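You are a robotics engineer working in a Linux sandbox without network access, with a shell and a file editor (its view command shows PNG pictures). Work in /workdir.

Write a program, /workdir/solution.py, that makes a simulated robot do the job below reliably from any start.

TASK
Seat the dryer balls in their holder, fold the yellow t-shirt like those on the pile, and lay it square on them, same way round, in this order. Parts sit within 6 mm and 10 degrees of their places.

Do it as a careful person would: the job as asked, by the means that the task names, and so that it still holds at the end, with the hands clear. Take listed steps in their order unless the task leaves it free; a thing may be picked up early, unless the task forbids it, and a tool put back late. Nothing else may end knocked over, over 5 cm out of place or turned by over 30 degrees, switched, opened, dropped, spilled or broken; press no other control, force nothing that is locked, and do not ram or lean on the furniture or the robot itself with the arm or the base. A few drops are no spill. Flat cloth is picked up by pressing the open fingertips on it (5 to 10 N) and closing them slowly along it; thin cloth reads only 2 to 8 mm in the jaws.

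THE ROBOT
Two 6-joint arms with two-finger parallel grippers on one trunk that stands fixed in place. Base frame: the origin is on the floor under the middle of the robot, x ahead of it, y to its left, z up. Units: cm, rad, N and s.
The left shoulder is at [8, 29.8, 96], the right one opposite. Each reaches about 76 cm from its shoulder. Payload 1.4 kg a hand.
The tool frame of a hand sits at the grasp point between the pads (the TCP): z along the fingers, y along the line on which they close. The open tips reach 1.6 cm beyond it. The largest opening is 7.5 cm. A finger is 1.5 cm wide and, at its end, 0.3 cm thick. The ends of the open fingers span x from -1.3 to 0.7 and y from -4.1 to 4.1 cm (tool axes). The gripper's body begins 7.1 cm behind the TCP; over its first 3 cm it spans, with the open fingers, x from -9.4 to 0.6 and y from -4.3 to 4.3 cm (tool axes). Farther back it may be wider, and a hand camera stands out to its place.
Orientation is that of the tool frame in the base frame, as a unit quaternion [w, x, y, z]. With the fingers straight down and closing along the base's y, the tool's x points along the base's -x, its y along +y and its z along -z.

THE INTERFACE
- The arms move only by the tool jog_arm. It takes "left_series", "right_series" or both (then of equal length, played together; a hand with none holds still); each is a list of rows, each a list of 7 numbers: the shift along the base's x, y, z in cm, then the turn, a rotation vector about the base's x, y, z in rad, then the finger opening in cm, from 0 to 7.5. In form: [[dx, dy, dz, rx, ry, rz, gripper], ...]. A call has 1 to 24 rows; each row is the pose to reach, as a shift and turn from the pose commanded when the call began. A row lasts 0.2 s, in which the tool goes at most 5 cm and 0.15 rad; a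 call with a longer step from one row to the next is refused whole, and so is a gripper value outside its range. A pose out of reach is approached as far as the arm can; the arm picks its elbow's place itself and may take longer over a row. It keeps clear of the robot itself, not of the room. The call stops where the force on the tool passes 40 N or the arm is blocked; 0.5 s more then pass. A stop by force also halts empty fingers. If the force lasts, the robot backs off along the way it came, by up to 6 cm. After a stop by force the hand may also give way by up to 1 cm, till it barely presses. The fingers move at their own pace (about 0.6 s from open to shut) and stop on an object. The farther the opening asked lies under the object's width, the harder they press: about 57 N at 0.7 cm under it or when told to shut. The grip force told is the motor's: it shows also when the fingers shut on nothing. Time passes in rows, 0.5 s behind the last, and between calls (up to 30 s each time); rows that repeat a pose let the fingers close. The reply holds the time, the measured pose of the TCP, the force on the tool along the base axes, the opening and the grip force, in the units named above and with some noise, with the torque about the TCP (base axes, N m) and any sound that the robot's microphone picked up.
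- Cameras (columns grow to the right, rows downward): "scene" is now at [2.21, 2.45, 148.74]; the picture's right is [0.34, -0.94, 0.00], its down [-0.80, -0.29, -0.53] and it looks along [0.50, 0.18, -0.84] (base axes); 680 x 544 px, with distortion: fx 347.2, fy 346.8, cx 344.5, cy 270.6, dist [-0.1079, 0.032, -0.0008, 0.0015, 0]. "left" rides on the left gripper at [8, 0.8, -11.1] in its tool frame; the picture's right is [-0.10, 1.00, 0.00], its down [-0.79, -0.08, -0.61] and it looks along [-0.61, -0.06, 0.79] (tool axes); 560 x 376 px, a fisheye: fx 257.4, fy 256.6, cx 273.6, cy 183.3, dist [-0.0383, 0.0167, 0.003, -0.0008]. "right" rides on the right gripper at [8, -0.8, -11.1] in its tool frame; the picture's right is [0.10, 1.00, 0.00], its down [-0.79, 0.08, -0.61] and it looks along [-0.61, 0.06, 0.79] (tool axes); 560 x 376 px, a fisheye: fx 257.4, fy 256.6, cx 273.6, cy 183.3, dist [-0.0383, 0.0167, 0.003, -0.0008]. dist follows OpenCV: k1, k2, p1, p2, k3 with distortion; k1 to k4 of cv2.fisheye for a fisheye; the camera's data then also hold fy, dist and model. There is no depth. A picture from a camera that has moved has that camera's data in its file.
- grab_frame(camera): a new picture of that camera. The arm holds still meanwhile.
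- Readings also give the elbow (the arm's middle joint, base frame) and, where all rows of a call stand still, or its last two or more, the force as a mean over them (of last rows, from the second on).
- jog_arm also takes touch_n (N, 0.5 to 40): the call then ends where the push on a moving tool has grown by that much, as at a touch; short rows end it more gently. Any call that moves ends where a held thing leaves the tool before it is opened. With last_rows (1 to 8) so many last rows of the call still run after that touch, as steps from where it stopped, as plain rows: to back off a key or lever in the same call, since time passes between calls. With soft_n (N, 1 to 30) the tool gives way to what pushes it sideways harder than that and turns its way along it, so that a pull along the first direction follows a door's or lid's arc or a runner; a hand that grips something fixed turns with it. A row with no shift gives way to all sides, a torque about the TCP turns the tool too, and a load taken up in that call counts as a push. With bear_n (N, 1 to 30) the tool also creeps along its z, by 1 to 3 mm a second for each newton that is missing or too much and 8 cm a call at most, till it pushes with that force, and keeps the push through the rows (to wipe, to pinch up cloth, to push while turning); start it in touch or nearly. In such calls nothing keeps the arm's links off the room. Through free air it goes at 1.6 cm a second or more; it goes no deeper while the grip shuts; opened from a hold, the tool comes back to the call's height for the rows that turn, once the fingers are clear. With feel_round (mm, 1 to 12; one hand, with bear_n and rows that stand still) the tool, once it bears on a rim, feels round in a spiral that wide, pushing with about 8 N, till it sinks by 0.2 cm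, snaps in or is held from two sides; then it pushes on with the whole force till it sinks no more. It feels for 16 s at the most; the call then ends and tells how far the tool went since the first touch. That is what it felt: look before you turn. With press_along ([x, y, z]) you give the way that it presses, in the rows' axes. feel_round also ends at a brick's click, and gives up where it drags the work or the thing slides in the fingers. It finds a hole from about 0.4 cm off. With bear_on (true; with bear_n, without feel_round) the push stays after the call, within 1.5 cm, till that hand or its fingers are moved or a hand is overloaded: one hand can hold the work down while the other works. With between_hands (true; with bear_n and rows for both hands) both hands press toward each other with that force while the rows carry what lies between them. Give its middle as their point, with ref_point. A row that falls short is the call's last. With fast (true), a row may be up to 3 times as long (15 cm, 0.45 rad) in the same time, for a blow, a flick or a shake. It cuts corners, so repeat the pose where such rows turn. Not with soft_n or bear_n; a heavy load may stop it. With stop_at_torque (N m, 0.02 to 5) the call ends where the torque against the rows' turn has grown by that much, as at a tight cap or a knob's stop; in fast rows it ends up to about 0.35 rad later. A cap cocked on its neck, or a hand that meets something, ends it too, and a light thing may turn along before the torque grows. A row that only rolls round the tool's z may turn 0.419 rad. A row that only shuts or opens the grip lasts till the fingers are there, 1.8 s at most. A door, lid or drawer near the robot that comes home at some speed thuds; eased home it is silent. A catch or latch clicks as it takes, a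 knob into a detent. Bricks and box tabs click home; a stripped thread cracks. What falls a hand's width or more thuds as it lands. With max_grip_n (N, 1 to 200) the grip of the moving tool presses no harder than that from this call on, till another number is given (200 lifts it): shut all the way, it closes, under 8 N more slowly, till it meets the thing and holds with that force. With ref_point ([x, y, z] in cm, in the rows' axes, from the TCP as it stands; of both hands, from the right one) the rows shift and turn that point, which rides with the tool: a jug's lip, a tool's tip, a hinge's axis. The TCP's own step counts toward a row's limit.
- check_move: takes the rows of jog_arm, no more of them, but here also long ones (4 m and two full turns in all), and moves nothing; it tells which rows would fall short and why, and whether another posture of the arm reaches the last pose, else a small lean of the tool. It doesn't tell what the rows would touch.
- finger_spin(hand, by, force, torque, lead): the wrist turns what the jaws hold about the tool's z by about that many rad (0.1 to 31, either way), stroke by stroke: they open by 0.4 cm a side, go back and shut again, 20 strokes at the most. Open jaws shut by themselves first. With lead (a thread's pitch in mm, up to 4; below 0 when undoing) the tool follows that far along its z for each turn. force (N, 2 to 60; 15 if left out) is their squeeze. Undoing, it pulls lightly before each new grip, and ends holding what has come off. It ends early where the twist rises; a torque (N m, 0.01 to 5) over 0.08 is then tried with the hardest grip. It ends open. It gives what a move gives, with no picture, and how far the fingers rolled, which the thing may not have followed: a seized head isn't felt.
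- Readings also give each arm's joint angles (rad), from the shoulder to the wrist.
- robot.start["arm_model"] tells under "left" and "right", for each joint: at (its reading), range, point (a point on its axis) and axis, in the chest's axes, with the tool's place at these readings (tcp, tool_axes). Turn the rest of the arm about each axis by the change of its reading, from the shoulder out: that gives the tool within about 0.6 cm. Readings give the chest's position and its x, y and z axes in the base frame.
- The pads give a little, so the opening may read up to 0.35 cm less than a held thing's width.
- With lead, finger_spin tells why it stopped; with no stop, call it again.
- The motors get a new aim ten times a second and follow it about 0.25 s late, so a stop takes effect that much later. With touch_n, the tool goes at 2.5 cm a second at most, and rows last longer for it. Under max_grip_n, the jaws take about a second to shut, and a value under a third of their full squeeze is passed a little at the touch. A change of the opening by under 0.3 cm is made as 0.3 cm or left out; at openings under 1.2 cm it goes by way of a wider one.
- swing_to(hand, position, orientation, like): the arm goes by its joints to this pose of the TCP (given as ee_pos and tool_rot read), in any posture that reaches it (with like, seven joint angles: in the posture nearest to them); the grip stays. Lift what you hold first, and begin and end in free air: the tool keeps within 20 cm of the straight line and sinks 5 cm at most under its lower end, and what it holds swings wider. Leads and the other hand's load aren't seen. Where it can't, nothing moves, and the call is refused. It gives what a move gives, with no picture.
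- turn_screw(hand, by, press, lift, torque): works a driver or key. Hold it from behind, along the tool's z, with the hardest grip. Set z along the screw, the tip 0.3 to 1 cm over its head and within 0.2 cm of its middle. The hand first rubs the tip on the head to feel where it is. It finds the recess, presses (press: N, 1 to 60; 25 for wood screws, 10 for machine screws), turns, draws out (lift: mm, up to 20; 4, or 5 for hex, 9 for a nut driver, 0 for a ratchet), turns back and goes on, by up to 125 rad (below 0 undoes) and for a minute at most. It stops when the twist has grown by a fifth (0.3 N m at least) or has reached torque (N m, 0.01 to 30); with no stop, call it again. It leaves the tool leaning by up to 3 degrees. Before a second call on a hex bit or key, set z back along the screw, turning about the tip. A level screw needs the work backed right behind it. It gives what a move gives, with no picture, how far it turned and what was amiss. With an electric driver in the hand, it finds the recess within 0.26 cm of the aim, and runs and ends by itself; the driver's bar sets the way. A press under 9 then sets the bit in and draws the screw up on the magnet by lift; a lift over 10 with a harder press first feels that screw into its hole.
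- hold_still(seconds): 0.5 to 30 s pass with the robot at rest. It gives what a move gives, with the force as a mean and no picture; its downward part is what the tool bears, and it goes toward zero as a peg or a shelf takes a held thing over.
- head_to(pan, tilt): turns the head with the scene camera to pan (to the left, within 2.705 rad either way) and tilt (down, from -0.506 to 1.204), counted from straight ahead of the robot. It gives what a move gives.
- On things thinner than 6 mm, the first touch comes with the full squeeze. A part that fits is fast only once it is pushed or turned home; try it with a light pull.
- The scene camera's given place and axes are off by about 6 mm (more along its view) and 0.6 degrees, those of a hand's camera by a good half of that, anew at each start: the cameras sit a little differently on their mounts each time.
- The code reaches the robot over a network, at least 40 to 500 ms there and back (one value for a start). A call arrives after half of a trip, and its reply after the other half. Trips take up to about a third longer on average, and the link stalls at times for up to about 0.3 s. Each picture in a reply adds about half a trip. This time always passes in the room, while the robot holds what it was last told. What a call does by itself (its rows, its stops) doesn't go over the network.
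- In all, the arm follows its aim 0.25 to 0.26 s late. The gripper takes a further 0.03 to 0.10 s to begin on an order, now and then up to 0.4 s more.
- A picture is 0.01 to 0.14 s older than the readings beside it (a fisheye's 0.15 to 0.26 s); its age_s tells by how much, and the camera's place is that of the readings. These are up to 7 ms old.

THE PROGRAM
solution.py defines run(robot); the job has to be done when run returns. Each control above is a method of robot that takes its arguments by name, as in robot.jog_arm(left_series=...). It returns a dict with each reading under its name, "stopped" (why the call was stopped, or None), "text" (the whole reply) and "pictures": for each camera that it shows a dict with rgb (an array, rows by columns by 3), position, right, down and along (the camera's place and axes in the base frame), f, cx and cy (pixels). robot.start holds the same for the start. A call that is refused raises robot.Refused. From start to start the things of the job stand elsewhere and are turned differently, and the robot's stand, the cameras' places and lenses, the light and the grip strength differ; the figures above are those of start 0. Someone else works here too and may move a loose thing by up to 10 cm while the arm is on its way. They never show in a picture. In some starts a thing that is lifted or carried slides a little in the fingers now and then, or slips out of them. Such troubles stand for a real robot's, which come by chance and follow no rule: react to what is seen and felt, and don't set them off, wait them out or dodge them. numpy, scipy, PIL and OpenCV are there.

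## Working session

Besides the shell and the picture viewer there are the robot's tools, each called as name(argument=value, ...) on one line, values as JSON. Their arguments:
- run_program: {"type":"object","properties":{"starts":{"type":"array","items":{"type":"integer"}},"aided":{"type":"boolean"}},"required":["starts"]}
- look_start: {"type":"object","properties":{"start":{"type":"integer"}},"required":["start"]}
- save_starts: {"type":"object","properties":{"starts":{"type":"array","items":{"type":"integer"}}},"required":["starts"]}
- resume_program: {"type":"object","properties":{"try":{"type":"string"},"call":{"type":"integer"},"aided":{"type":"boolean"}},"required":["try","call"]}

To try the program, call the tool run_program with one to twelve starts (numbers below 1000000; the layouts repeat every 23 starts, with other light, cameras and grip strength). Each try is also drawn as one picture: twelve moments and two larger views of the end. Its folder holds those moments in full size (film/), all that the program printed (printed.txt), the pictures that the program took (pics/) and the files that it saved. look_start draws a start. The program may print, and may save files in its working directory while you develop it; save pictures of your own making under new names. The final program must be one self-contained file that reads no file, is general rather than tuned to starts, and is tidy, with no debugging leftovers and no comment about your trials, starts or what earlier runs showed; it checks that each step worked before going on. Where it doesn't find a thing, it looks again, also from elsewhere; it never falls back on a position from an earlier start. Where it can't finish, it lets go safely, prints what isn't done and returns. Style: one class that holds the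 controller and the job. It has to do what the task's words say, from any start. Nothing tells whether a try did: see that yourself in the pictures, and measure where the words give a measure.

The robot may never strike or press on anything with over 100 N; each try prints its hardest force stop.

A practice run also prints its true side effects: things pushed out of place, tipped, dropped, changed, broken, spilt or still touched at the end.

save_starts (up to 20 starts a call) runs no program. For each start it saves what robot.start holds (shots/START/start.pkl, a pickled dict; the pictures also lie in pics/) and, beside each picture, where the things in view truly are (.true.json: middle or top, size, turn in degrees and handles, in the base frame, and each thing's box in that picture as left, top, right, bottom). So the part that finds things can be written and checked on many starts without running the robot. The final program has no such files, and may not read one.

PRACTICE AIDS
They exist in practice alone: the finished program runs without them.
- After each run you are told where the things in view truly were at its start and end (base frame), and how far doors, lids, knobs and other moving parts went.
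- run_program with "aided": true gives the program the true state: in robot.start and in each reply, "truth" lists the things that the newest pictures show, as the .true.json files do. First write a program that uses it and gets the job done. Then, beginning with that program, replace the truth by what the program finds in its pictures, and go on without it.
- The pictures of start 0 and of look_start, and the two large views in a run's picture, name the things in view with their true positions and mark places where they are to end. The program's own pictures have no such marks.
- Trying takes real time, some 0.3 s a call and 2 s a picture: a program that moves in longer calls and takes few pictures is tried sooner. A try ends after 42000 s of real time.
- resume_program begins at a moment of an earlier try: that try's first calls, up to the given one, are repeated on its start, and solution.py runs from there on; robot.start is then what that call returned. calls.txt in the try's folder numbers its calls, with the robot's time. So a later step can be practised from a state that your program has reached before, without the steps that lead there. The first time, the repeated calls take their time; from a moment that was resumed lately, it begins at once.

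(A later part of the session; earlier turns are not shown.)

View /tmp/a.png

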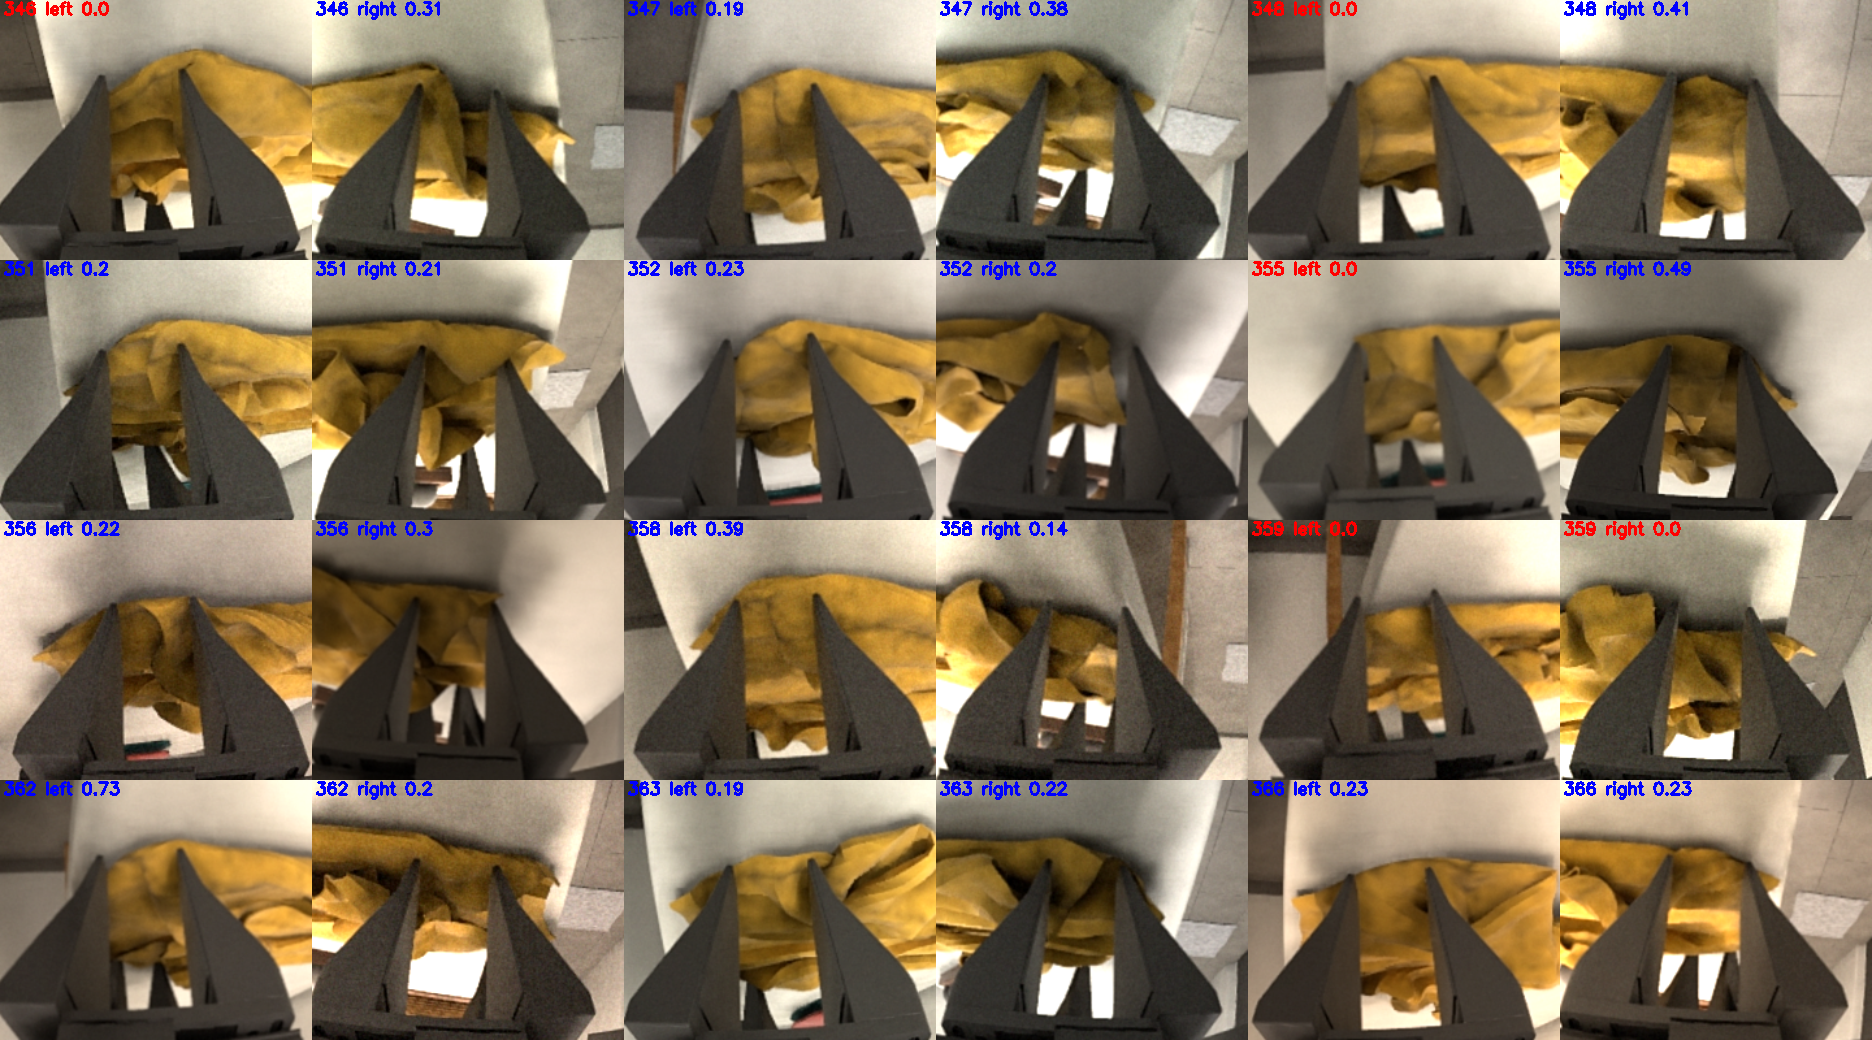

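```bash
cd /workdir && wc -l src/*.py && cat src/a_head.py src/b_move.py
```

```text
  274 src/a_head.py
  330 src/b_move.py
  335 src/c_see.py
  466 src/d_job.py
 1405 total
"""Seat the dryer balls, fold the yellow t-shirt and lay it on the pile.

Lengths are in cm and angles in degrees. Things are located with the scene camera; just before a
hand takes or sets down something, its own camera tells how far its readings are off at that place.
A hand's position is that of the middle of its fingertips.
"""
import itertools
from types import SimpleNamespace
import os, time, builtins  #DBG

import cv2
import numpy as np
from scipy import ndimage
from scipy.spatial import cKDTree
from scipy.spatial.transform import Rotation as Rot

HANDS = ('left', 'right')
SIDE = {'left': 1, 'right': -1}
OTHER = {'left': 'right', 'right': 'left'}
UP = np.array([0., 0., 1.])
TIP = np.array([-0.3, 0., 1.6])  # middle of the fingertips, tool axes
DOWN = Rot.from_matrix(np.diag([-1., 1., -1.]))
# Outer corners of the gripper's body and of its camera, from the fingertips.
BULK = np.array([[10, 0, -11.5], [-9.1, 4.3, -8.7], [-9.1, -4.3, -8.7], [0.9, 4.3, -8.7], [0.9, -4.3, -8.7]])
# Spheres round a hand that must keep off the trunk's upper corner and the upper arm.
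HAND_SPHERES = np.array([[-2.8, 0, -3], [8.5, 0, -13.4], [-4.4, 0, -8.1]])
HAND_RADII, TRUNK_CORNER, UPPER_ARM = (7.9, 4.2, 9.5), (14.3, 41, 84.3), (10.3, 30)
# Radii round the points that posture gives along an arm, which must keep off the other arm's.
ARM_RADII = np.array([8.2, 5.9, 4.8, 5.6, 4, 6.8, 5, 1.5, 3.9])
JOINT_RANGES = np.array([[-2.58, 3.01], [-1.53, 2.05], [0.035, 3.05],
                         [-1.535, 1.535], [0.035, 3.10], [-2.059, 2.059]])
HEAD_TILT = 0.95
# How far below a touch to aim for a press of some 6 N, by the distance from the shoulder.
PRESS_DEPTH = ((32, 46, 58, 63), (0.9, 1.3, 2.1, 2.6))

TABLE, TABLE_DEPTH = 74.0, 52.0
BALL_RADIUS, BALL_Z, SEATED_Z = 2.42, TABLE + 2.35, TABLE + 2.9
HOLDER_HALF, HOLDER_TOP = (10.0, 3.6), TABLE + 2.1
CUPS, CUP_RADIUS = np.array([[-6.4, 0], [0, 0], [6.4, 0]]), 2.55
BALL_GRIP, BALL_TO_TIP = 4.0, np.array([0, 0, 0.9])
PILE_TOP = TABLE + 4.1
# Half the outline of a folded shirt, from the collar round to the fold.
FOLDED_OUTLINE = [(8.9, 0), (9.3, 4.4), (8.3, 6), (7.2, 8), (5.8, 8.7), (2, 8.6), (-3, 8.2),
                  (-7.8, 8.2), (-8.8, 6.8), (-9.4, 3), (-9.6, 0)]
# A spread shirt's outline without the sleeve: along the hem and one side, and from shoulder to neck.
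BODY_OUTLINE = [(0, -7), (0, 13.5), (20, 14)], [(32.5, 13), (37.3, 5), (36.3, 2), (36.3, -2), (37.3, -5)]
SHIRT_WIDTH, SHIRT_LENGTH, SHIRT_AREA = 28.0, 37.5, 1095.0
FOLD_LINE = 8.6  # from the shirt's middle to a side's fold
DRAWBAR = 11.0  # from the hand to where a half-lifted folded shirt drags
np.set_printoptions(precision=1, suppress=True, linewidth=170)  #DBG
_log = open('log.txt', 'a') if '_start' in os.getcwd() else None  #DBG
START = int(os.getcwd().split('_start')[1]) if '_start' in os.getcwd() else 0  #DBG
def note(*a): builtins.print(*[round(float(x), 2) if isinstance(x, (float, np.floating)) else x for x in a], file=_log, flush=True)  #DBG


def vec(*values):
    return np.array(values, float)


def at(point, z):
    return vec(point[0], point[1], z)


def level(points, z):
    """Points of the plane, raised to the height z."""
    return np.concatenate([points, np.broadcast_to(z, points.shape[:-1])[..., None]], -1)


def norm(v):
    return np.linalg.norm(v, axis=-1)


def unit(v):
    return v / np.maximum(norm(v), 1e-9)[..., None]


def perp(u):
    return vec(-u[1], u[0])


def heading(u):
    return np.degrees(np.arctan2(u[1], u[0]))


def toward(angle):
    return vec(np.cos(np.radians(angle)), np.sin(np.radians(angle)))


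def wrap(angle):
    return (angle + 180) % 360 - 180


def grid(half, step):
    """Offsets that fill a square, one a row."""
    line = np.arange(-half, half + step / 2, step)
    return np.stack(np.meshgrid(line, line), -1).reshape(-1, 2)


def placed(points, centre, yaw):
    """Points given along and across a thing, in the base frame."""
    u = toward(yaw)
    return centre + np.asarray(points, float) @ np.array([u, perp(u)])


def along_line(corners):
    """Points about 1 cm apart along a line of corners, and the direction of the line at each."""
    points, directions = [], []
    for a, b in zip(np.array(corners, float), np.array(corners[1:], float)):
        count = int(np.ceil(norm(b - a)))
        points += [a + (b - a) * (k + 0.5) / count for k in range(count)]
        directions += [unit(b - a)] * count
    return np.array(points), np.array(directions)


def arc(start, end, height, angles):
    """Places between start and end, with their heights, on a bow that is flatter than a circle."""
    middle, radius = (start + end) / 2, (start - end) / 2
    return [(middle + radius * toward(t)[0], 0.8 + height * abs(radius) * toward(t)[1]) for t in angles]


def about_z(angle):
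    return Rot.from_euler('z', angle, degrees=True)


def leaning(tilt, direction):
    """The turn that swings a hanging tool's tips out in the given direction."""
    return Rot.from_rotvec(at(-perp(toward(direction)), 0) * np.radians(tilt))


def orient(yaw, tilt=0.0):
    """Fingers down, closing across the direction yaw and tilted out along it."""
    return leaning(tilt, yaw) * about_z(yaw) * DOWN


def tilt_of(rot):
    return np.degrees(np.arccos(np.clip(-rot.apply(UP)[2], -1, 1)))


def shoulder(hand):
    return vec(6, 30 * SIDE[hand], 96)


def azimuth(hand, point):
    return heading(point[:2] - shoulder(hand)[:2])


def distance(hand, points):
    return norm(points[..., :2] - shoulder(hand)[:2])


def posture(hand, tip, rot):
    """The arm's margin to its limits (below zero: out of reach) and points along its body."""
    upper, fore = 26.4, 25.224
    axes, side, origin = rot.as_matrix(), SIDE[hand], shoulder(hand)
    wrist = tip - axes @ (TIP + vec(4.4, 0, 16.63)) - origin
    out = unit(at(wrist, 0))
    across, z = at(perp(out), 0), axes[:, 2]
    pitch = np.arctan2(-z[2], z @ out)
    pitch += 2 * np.pi * (pitch < -2.0)
    radius, height = wrist @ out - 2 - 7.4 * np.cos(pitch), wrist[2] + 7.4 * np.sin(pitch)
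    span = np.hypot(radius, height)
    if span > upper + fore - 0.05:
        return -1, None
    bend = np.arccos(np.clip((span ** 2 - upper ** 2 - fore ** 2) / (2 * upper * fore), -1, 1))
    lift = np.arctan2(radius, height) - np.arctan2(fore * np.sin(bend), upper + fore * np.cos(bend))
    zero = np.cross(across, UP * np.sin(pitch) - out * np.cos(pitch))
    joints = vec(-side * np.arctan2(out[1], out[0]), lift, bend + 0.2402,
                 pitch - lift - bend - 0.2402 + np.pi / 2,
                 np.pi / 2 + side * np.arcsin(np.clip(z @ across, -1, 1)),
                 -side * np.arctan2(np.cross(zero, -axes[:, 0]) @ z, -zero @ axes[:, 0]))
    margin = min(np.min(joints - JOINT_RANGES[:, 0]), np.min(JOINT_RANGES[:, 1] - joints),
                 (upper + fore - span) / 25)
    elbow = origin + out * (2 + upper * np.sin(lift)) + UP * upper * np.cos(lift)
    forearm = origin + out * (2 + radius) + UP * height - elbow
    body = [elbow + forearm * k for k in (0, 0.25, 0.5, 0.75, 1)]
    body += [tip + axes @ k for k in ([-4.5, 0, -17.5], [-3, 0, -10], [8, 0, -12], [0, 0, -3])]
    return margin, np.array(body)


def trunk_gap(tip, rot):
    """How far a hand stays from the robot's trunk and upper arms."""
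    centres = abs(tip + rot.apply(HAND_SPHERES))
    gaps = np.minimum(norm(np.maximum(centres - TRUNK_CORNER, 0)), norm(centres[:, :2] - UPPER_ARM))
    return np.min(gaps - HAND_RADII)


def within_reach(hand, tip, rot):
    """The orientation, tilted away from the shoulder as little as reach needs; else None."""
    best, found = 0.03, None
    for tilt in range(0, 110, 3):
        tilted = leaning(tilt, azimuth(hand, tip)) * rot
        margin = posture(hand, tip, tilted)[0]
        if margin > 0.1:
            return tilted
        if margin > best + 0.004:
            best, found = margin, tilted
    return found


def towing_path(start, first, goal, last, allowed):
    """Points and headings for a hand that tows a thing, turning it from heading first to last.

    The thing's tail follows a curve, as wide as the points that are allowed to the hand permit.
    """
    t = np.linspace(0, 1, 400)[:, None]
    begin, end = start - DRAWBAR * toward(first), goal - DRAWBAR * toward(last)
    for bend in np.array([0.4, 0.32, 0.24, 0.17, 0.1, 0.05]) * norm(end - begin):
        tail = ((1 - t) ** 3 * begin + 3 * t * (1 - t) ** 2 * (begin + 0.2 * norm(end - begin) * toward(first))
                + 3 * t * t * (1 - t) * (end - bend * toward(last)) + t ** 3 * end)
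        ahead = unit(np.gradient(tail, axis=0))
        points = tail + DRAWBAR * ahead
        if allowed(points).all():
            break
    gone = np.r_[0, np.cumsum(norm(np.diff(points, axis=0)))]
    picks = np.searchsorted(gone, np.linspace(0, gone[-1] - 1e-6, 11))
    note('  tow bend', bend, 'ok', allowed(points).all(), 'len', gone[-1], 'max x', points[:, 0].max(), 'r', distance('right', points).max())  #DBG
    return points[picks], heading(ahead[picks].T), gone[picks]


def project(picture, points):
    """Pixel positions of points in the base frame."""
    rays = np.asarray(points, float) - picture['position']
    x, y, z = (rays @ picture[axis] for axis in ('right', 'down', 'along'))
    k = picture['dist']
    if picture['model'] == 'fisheye':
        radius = np.maximum(np.hypot(x, y), 1e-9)
        angle = np.arctan2(radius, z)
        scale = angle * np.polyval([k[3], k[2], k[1], k[0], 1], angle ** 2) / radius
        u, v = x * scale, y * scale
    else:
        x, y = x / np.maximum(z, 1e-3), y / np.maximum(z, 1e-3)
        r2 = x * x + y * y
        scale = np.polyval([k[4], k[1], k[0], 1], r2)
        u = x * scale + 2 * k[2] * x * y + k[3] * (r2 + 2 * x * x)
        v = y * scale + k[2] * (r2 + 2 * y * y) + 2 * k[3] * x * y
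    return np.stack([u * picture['f'] + picture['cx'], v * picture['fy'] + picture['cy']], -1)


def sample(picture, layer, points):
    """What a layer of the picture holds where the points appear; NaN outside the picture."""
    pixels = project(picture, points)
    flat = pixels.reshape(-1, 2).astype(np.float32)
    padded = np.resize(flat, (len(flat) // 1000 + 1, 1000, 2))
    values = cv2.remap(picture[layer], padded, None, cv2.INTER_LINEAR, borderValue=(np.nan,) * 4)
    depth = picture[layer].shape[2:]
    return values.reshape(-1, *depth)[:len(flat)].reshape(*pixels.shape[:-1], *depth)


def develop(picture, hidden=None):
    """Adds colour layers, taken relative to the table's grey so that the light drops out."""
    log = np.log(cv2.GaussianBlur(picture['rgb'].astype(np.float32), (0, 0), 0.6) + 6)
    colour = np.dstack([log[..., 0] - log[..., 1], log[..., 1] - log[..., 2], log[..., 1]])
    grey = (abs(colour[..., 0] - 0.05) < 0.2) & (abs(colour[..., 1] - 0.1) < 0.25)
    if grey.any():
        grey &= colour[..., 2] >= np.percentile(colour[..., 2][grey], 60)
        colour -= np.median(colour[grey], 0)
    red, yellow, _ = np.moveaxis(colour, -1, 0)
    layers = {
        'colour': colour,
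        'yellow': (yellow > 0.4) & (red < 0.65 * yellow) & (red > -0.1),
        'wood': np.clip((red - 0.06) / 0.16, 0, 1) * (yellow < 1.5 * red) * (yellow > 0.35 * red),
        'red': np.clip((red - 0.15) / 0.4, 0, 1) * (yellow < 0.4 * red)}
    for name, layer in layers.items():
        layers[name] = layer.astype(np.float32)
        if hidden is not None:
            layers[name][hidden] = np.nan
    return {**picture, **layers}


def from_above(picture, layer, low, high, z, step):
    """A layer redrawn as seen from above on the level z, and the place of each of its cells."""
    xy = np.stack(np.meshgrid(np.arange(low[0], high[0], step), np.arange(low[1], high[1], step),
                              indexing='ij'), -1)
    return sample(picture, layer, level(xy, z)), xy

class LaundryJob:
    """The robot's controller and the job it does."""

    def __init__(self, robot):
        self.robot, self.now = robot, robot.start
        self.aim = {hand: (self.tip(hand), self.rot(hand), min(self.opening(hand), 7.5)) for hand in HANDS}
        self.sag = {hand: np.zeros(3) for hand in HANDS}  # reading less command
        self.shift = {}  # for each hand: reading less place in the scene picture
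        self.wide = set()  # hands that rest far out to the side
        self.obstacles = np.empty((0, 3))
        self.scene = self.edge = self.holder = self.pile = self.shirt = self.lane = self.hem = self.front = None
        self.t0 = time.time()  #DBG

    # ------------------------------------------------------------------ moving

    def rot(self, hand):
        return Rot.from_quat(np.roll(self.now[hand + '_tool_rot'], -1))

    def tip(self, hand):
        return self.now[hand + '_ee_pos'] + self.rot(hand).apply(TIP)

    def opening(self, hand):
        return self.now[hand + '_opening']

    def shift_of(self, hand):
        """The hand's known offset from the scene picture, or else the other hand's."""
        return self.shift.get(hand, next(iter(self.shift.values()), np.zeros(2)))

    def learn_shift(self, hand, seen):
        self.shift[hand] = 0.4 * self.shift.get(hand, seen) + 0.6 * seen

    def series(self, poses):
        """The rows of jog_arm for each hand's poses."""
        rows = {hand + '_series': [] for hand in poses}
        for hand, path in poses.items():
            origin, turn = self.aim[hand][0] - self.aim[hand][1].apply(TIP), np.zeros(3)
            for tip, rot, grip in path:
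                short = (rot * self.aim[hand][1].inv()).as_rotvec()
                turn = min(short, short - 2 * np.pi * unit(short), key=lambda way: norm(way - turn))
                rows[hand + '_series'].append(np.r_[tip - rot.apply(TIP) - origin, turn, grip].tolist())
        return rows

    def steps(self, paths, speed):
        """The way points, cut into steps that fit a row and keep the hands in time."""
        poses = {hand: [self.aim[hand]] for hand in paths}
        for stage in zip(*paths.values()):
            legs, count = {}, 1
            for hand, (tip, rot, grip, *pace) in zip(paths, stage):
                start = poses[hand][-1]
                way = np.zeros(3) if tip is None else tip - self.sag[hand] - start[0]
                turn = np.zeros(3) if rot is None else (rot * start[1].inv()).as_rotvec()
                legs[hand] = start, way, turn, start[2] if grip is None else grip
                count = max(count, int(np.ceil(max(norm(way) / min(speed, *pace, 4.7), norm(turn) / 0.14))))
            for hand, (start, way, turn, grip) in legs.items():
                poses[hand] += [(start[0] + way * k, Rot.from_rotvec(turn * k) * start[1], grip)
                                for k in np.arange(1, count + 1) / count]
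        return {hand: path[1:] for hand, path in poses.items()}

    def move(self, paths, speed=4.7, free=True):
        """Takes the hands through their way points (tip, rot, opening[, speed]); None keeps a value.
< truncated lines 342-366 >
...nitude() > 0.1:
                note('  ROT OFF', hand, (self.rot(hand) * rot.inv()).magnitude())  #DBG
                self.aim[hand] = (tip, self.rot(hand), grip)
        return True

    @staticmethod
    def pose(hand, tip, rot, opening=None, *speed):
        """A way point that is tilted further where reach needs it, and clear of the trunk."""
        tilted = within_reach(hand, tip, rot) if posture(hand, tip, rot)[0] < 0.03 else None
        rot = rot if tilted is None else tilted
        return (tip + vec(max(0, 1.3 - trunk_gap(tip, rot)), 0, 0), rot, opening, *speed)

    def travel(self, hand, tip, rot, opening=None, start=None):
        """Way points round the shoulder to a pose in the air, which keep the wrist off its stop."""
        first, last = (vec(azimuth(hand, point), distance(hand, point), point[2],
                           *(about_z(-azimuth(hand, point)) * turned * DOWN.inv()).as_rotvec())
                       for point, turned, *_ in (start or self.aim[hand], (tip, rot)))
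        points = []
        for angle, radius, z, *turn in first + np.outer([1 / 3, 2 / 3], last - first):
            between = at(shoulder(hand)[:2] + max(radius, 24) * toward(angle), max(z, min(max(first[2], last[2]), 90)))
            points.append(self.pose(hand, between, about_z(angle) * Rot.from_rotvec(turn) * DOWN))
        return points + [self.pose(hand, tip, rot, opening)]

    def park(self, *hands):
        """Lifts the hands and takes them out of the scene camera's way; one by one if they meet."""
        for group in [hands] + [[hand] for hand in hands * 2]:
            paths = {}
            for hand in group:
                rest = vec(12, 48 * SIDE[hand], 100) if hand in self.wide else vec(19, 42 * SIDE[hand], 100)
                if norm(self.tip(hand) - rest) > 4:
                    lifted = self.pose(hand, at(self.tip(hand), max(self.tip(hand)[2], 86)), self.aim[hand][1])
                    paths[hand] = [lifted] + self.travel(hand, rest, orient(azimuth(hand, rest), 9), start=lifted)
            if paths:
                if group is not hands: note('  PARK AGAIN', group, self.tip(group[0]))  #DBG
                self.move(paths)

    def room(self, points):
        """How far the points lie from the holder and the pile."""
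        return cKDTree(self.obstacles[:, :2]).query(points)[0]

    def headroom(self, tip, rot):
        """How far the gripper's body and camera stay above the table and what stands on it."""
        corners = tip + rot.apply(BULK)
        near = norm(corners[:, None, :2] - self.obstacles[:, :2]) < 3
        return np.min(corners[:, 2] - np.max(near * self.obstacles[:, 2], axis=1, initial=TABLE))

    def clear_pose(self, hand, tip, rot, *speed):
        """A way point that is in reach, raised where the gripper's bulk needs it."""
        rise = max(0, 1.2 - self.headroom(*self.pose(hand, tip, rot)[:2]))
        return self.pose(hand, tip + rise * UP, rot, None, *speed)

    def stances(self, hand, tips, yaw, turns, span):
        """Ways to hold a hand along the tips, each as cost, orientations and points on the arm.

        tips[1] is where it takes hold; turns tells how the held thing has turned at each tip.
        """
        found = []
        tilts = (0, 10, 20, 28, 36, 43) + (50,) * bool(tips[1][2] > TABLE + 2)
        for swing, tilt in itertools.product(range(-span, span + 1, 15), tilts):
            first = orient(yaw + swing, tilt)
            if posture(hand, tips[1], first)[0] < 0.04 or trunk_gap(tips[1], first) < 1:
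                continue
            rots = [first if k == 1 else within_reach(hand, tip, turn * first)
                    for k, (tip, turn) in enumerate(zip(tips, turns))]
            if all(rot is not None for rot in rots):
                margins, bodies = zip(*(posture(hand, *pose) for pose in zip(tips, rots)))
                low = np.maximum(0, 1.2 - vec(*map(self.headroom, tips, rots)))
                cost = abs(swing) + (0.04 if tips[1][2] < TABLE + 1 else 0.01) * tilt ** 2
                cost += 300 * max(0, 0.1 - min(margins)) + 40 * low[1] + 12 * low.max()
                found.append((cost, rots, np.array(bodies)))
        return found

    def choose_stance(self, tips, yaws, turns, span):
        """The best orientations along each hand's tips that are in reach and keep the arms apart."""
        ranked = []
        for choice in itertools.product(*(self.stances(h, tips[h], yaws[h], turns, span) for h in tips)):
            apart = norm(choice[0][2][:, :, None] - choice[-1][2][:, None]) - ARM_RADII[:, None] - ARM_RADII
            gap = apart.min() if len(choice) == 2 else 99
            ranked.append((sum(stance[0] for stance in choice) + 15 * max(0, 4.5 - gap), gap, choice))
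        narrowest = -1
        for cost, gap, choice in sorted(ranked, key=lambda entry: entry[0]):
            if gap < narrowest:
                continue
            rots = {hand: stance[1] for hand, stance in zip(tips, choice)}
            ways = {h: self.travel(h, tips[h][0], rots[h][0])
                    + [self.pose(h, *pose) for pose in zip(tips[h][1:], rots[h][1:])] for h in tips}
            rows = self.series({h: [(*pose[:2], 4) for pose in way] for h, way in ways.items()})
            verdict = self.robot.check_move(**rows)['text']
            if 'short' not in verdict:
                note('  stance', [(round(heading(-r[1].apply([1, 0, 0]))), round(tilt_of(r[1])), round(tilt_of(r[-2]))) for r in rots.values()], 'gap', gap, 'cost', cost)  #DBG
                return rots
            note('   refused, gap', gap, 'cost', cost, verdict[:300])  #DBG
            narrowest = gap + 0.5 if len(choice) == 2 else 0
        note('  NO STANCE', [t[1] for t in tips.values()])  #DBG
        return None

    # ------------------------------------------------------------------ handling cloth

    def plan(self, routes, yaws, turns, span):
        """Each hand's tips and orientations along its route, with a pose in the air at either end."""
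        tips = {hand: np.array([route[0] + 8 * UP, *route, route[-1] + 7 * UP]) + at(self.shift_of(hand), 0)
                for hand, route in routes.items()}
        turns = turns or [Rot.identity()] * len(routes[next(iter(routes))])
        return tips, self.choose_stance(tips, yaws, [turns[0], *turns, turns[-1]], span)

    def touch_down(self, hands, tips, rots, width):
        """Takes the open hands to their first spots and down, until each lags behind: it touches.

        Returns where they were sent last, or None if they did not get there.
        """
        tilts = {hand: tilt_of(rots[hand][1]) for hand in hands}
        self.move({hand: self.travel(hand, tips[hand][0], rots[hand][0], width)
                   + [(tips[hand][1] + (3 + 0.03 * tilts[hand]) * UP, rots[hand][1], width, 3.5)]
                   for hand in hands})
        if max(norm(self.tip(hand) - tips[hand][1] - 3 * UP) for hand in hands) > 4:
            note('  NOT THERE', [self.tip(h) for h in hands])  #DBG
            return None
        targets = {hand: tips[hand][1] + (0.03 * tilts[hand] - 0.6) * UP for hand in hands}
        self.move({hand: [(target + 1.4 * UP, None, None, 1.5), (target, None, None, 0.7)]
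                   for hand, target in targets.items()}, free=False)
        for _ in range(4):
            hovering = [hand for hand in targets if self.tip(hand)[2] - targets[hand][2] < 0.5]
            if not hovering:
                break
            targets.update({hand: targets[hand] - 0.8 * UP for hand in hovering})
            self.move({hand: [(targets[hand], None, None, 0.7)] for hand in hovering}, free=False)
        return targets

    def slide(self, spots, yaws, way, turn=0.0, z=TABLE, width=4.0):
        """Presses the open fingertips on the cloth at the spots, and slides and turns it on the level z."""
        tips, rots = self.plan({hand: [at(spot, z), at(spot + way, z)] for hand, spot in spots.items()},
                               yaws, [about_z(0), about_z(turn)], 30)
        note('SLIDE', spots, way, turn)  #DBG
        if rots and self.touch_down(spots, tips, rots, width):
            note('  touched', [(self.tip(h), self.now[h + '_contact_force']) for h in spots])  #DBG
            paths, goals, aims = {}, {hand: self.tip(hand) + at(way, 0) for hand in spots}, {}
            for hand, goal in goals.items():
                first, last = 0.8 * np.interp(distance(hand, tips[hand][1:3]), *PRESS_DEPTH)
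                aims[hand] = goal - last * UP
                paths[hand] = [(self.tip(hand) - first * UP, None, None, 0.7), (aims[hand], rots[hand][2], None, 1.2)]
            for _ in range(3):
                self.move(paths, free=False)
                lags = {hand: at(goal - self.tip(hand), 0) for hand, goal in goals.items()}
                note('  slid', lags, [(self.now[h + '_contact_force'], round(self.tip(h)[2], 1)) for h in spots])  #DBG
                if max(map(norm, lags.values())) < 0.6:
                    break
                aims = {hand: aims[hand] + np.clip(lags[hand], -2, 2) for hand in spots}
                paths = {hand: [(aim, None, None, 1.2)] for hand, aim in aims.items()}
            self.move({hand: [(goal + 0.3 * UP, None, None, 1), (goal + 2 * UP, None, None, 1.5),
                              (goal + 7 * UP, rots[hand][3], None)] for hand, goal in goals.items()})
        self.park(*spots)

    def pinch(self, spots, tips, rots, width, firmer=0.0):
        """Presses the open fingertips on the cloth at the spots and closes them along it.

        Returns by how much each hand had to be moved from its planned tip to get there.
        """
        targets = self.touch_down(spots, tips, rots, width)
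        if targets is None:
            return {}
        paths, offsets = {}, {}
        for hand, spot in spots.items():
            seen, tilt = self.seen_shift(hand), tilt_of(rots[hand][1])
            if seen is not None and tilt < 15:
                self.learn_shift(hand, seen)
            shift, out = self.shift_of(hand), unit(rots[hand][1].apply(UP)[:2])
            if seen is not None:  # the lower the camera is, the less it tells of distance
                shift = seen - np.interp(tilt, (25, 40), (0, 1)) * ((seen - shift) @ out) * out
            goal = spot[:2] + shift + 0.6 * min(1, tilt / 20) * out
            offsets[hand] = at(goal - tips[hand][1][:2], 0)
            skid = 0.015 * tilt * toward(azimuth(hand, goal))
            touch = at(targets[hand][:2] + goal - skid - self.tip(hand)[:2], self.tip(hand)[2])
            note('  touch', hand, self.tip(hand), 'target', targets[hand], 'goal', goal, self.now[hand + '_contact_force'])  #DBG
            pressed = touch - (np.interp(distance(hand, goal), *PRESS_DEPTH) + firmer) * UP
            paths[hand] = [(at(targets[hand], touch[2] + 1.2), None, None), (touch + 1.2 * UP, None, None, 1),
                           (touch + 0.4 * UP, None, None), (pressed + 0.3 * UP, None, None, 0.8)]
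            closing = [gap for gap in width - 0.8 * np.arange(1, 4) if gap > 1.2] + [0, 0, 0]
            paths[hand] += [(pressed - 0.2 * (k % 2) * UP, None, gap) for k, gap in enumerate(closing)]
        self.move(paths, free=False)
        for hand in spots: note('  closed', hand, self.now['t'], self.tip(hand), self.now[hand + '_contact_force'], self.opening(hand))  #DBG
        return offsets

    def holds_cloth(self, hands):
        return all(self.aim[hand][2] == 0 and 0.08 < self.opening(hand) < 2.5 for hand in hands)

    def rolled(self, rot, spot, angle):
        """The orientation rolled so that the outer finger stands lower, and no edge slips under it."""
        closing = unit(rot.apply((0, 1, 0))[:2])
        inward = max(closing, -closing, key=lambda way: self.depth_in_shirt(spot + 1.5 * way[None])[0])
        return leaning(angle, heading(inward)) * rot

    def take_hold(self, spots, tips, rots, width, roll=0):
        """Pinches the cloth at the spots; deeper in it, firmer and more rolled where that fails.

        Returns each hand's poses along the rest of its tips, or None if the cloth was not caught.
        """
        offsets, missed = {}, spots
        for again in (0, 1):
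            grips = {hand: (rots[hand][0], self.rolled(rots[hand][1], spot, roll + 6 * again))
                     for hand, spot in missed.items()}
            offsets.update(self.pinch(missed, tips, grips, width, 0.5 * again))
            missed = {hand: self.inside(spot, self.depth_in_shirt(spot[None])[0] + 0.6)
                      for hand, spot in spots.items() if not self.holds_cloth([hand])}
            if not missed:
                return {hand: list(zip(tips[hand][2:-1] + offsets[hand], rots[hand][2:-1])) for hand in spots}
            if again or not offsets:
                break
            self.move({hand: [(self.tip(hand) + 3 * UP, None, None, 1.5)] for hand in missed})
        self.release(spots)
        return None

    def grasp(self, routes, yaws, turns=None, width=3.5, span=30, roll=0):
        """Takes hold of the cloth at the start of each hand's route; returns what take_hold does."""
        tips, rots = self.plan(routes, yaws, turns, span)
        spots = {hand: route[0][:2] for hand, route in routes.items()}
        return rots and self.take_hold(spots, tips, rots, width, roll)

    def draw(self, poses, first, last, speed, offset=(0, 0)):
        """Takes the cloth through a slice of the poses, moved by the offset; tells if it is still held."""
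        paths = {hand: [self.clear_pose(hand, tip + at(offset, 0), rot) for tip, rot in path[first:last]]
                 for hand, path in poses.items()}
        for path in paths.values() if last is None else ():
            path[-1] += (0.7 * speed,)
        held = self.move(paths, speed, free=False) and self.holds_cloth(poses)
        note('  drawn', held, self.now['t'], [(self.tip(h), self.opening(h), self.now[h + '_contact_force']) for h in poses])  #DBG
        return held

    def release(self, hands, away=(0, 0), apart=0.0, brush=False):
        """Lets go of the cloth and parks the hands, which first move that way and apart.

        With brush they do so before they rise, and so unroll the end that they held.
        """
        paths = {}
        for hand in hands:
            tip, rot = self.aim[hand][0] + self.sag[hand], self.aim[hand][1]
            tip[2] = max(tip[2], self.tip(hand)[2] - 0.2)
            aside = vec(away[0], away[1] + SIDE[hand] * apart, 0)
            if brush:
                paths[hand] = [(tip, None, 2.0)] * 3 + [self.clear_pose(hand, tip + aside, rot, 1.5)]
            else:
                paths[hand] = [(tip + 0.2 * k * UP, None, 3.0) for k in (1, 2, 3)]
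            paths[hand] += [self.clear_pose(hand, tip + rise * UP + aside, rot, pace)
                            for rise, pace in ((2, 2), (7, 3.5))]
        self.move(paths)
        self.park(*hands)
```

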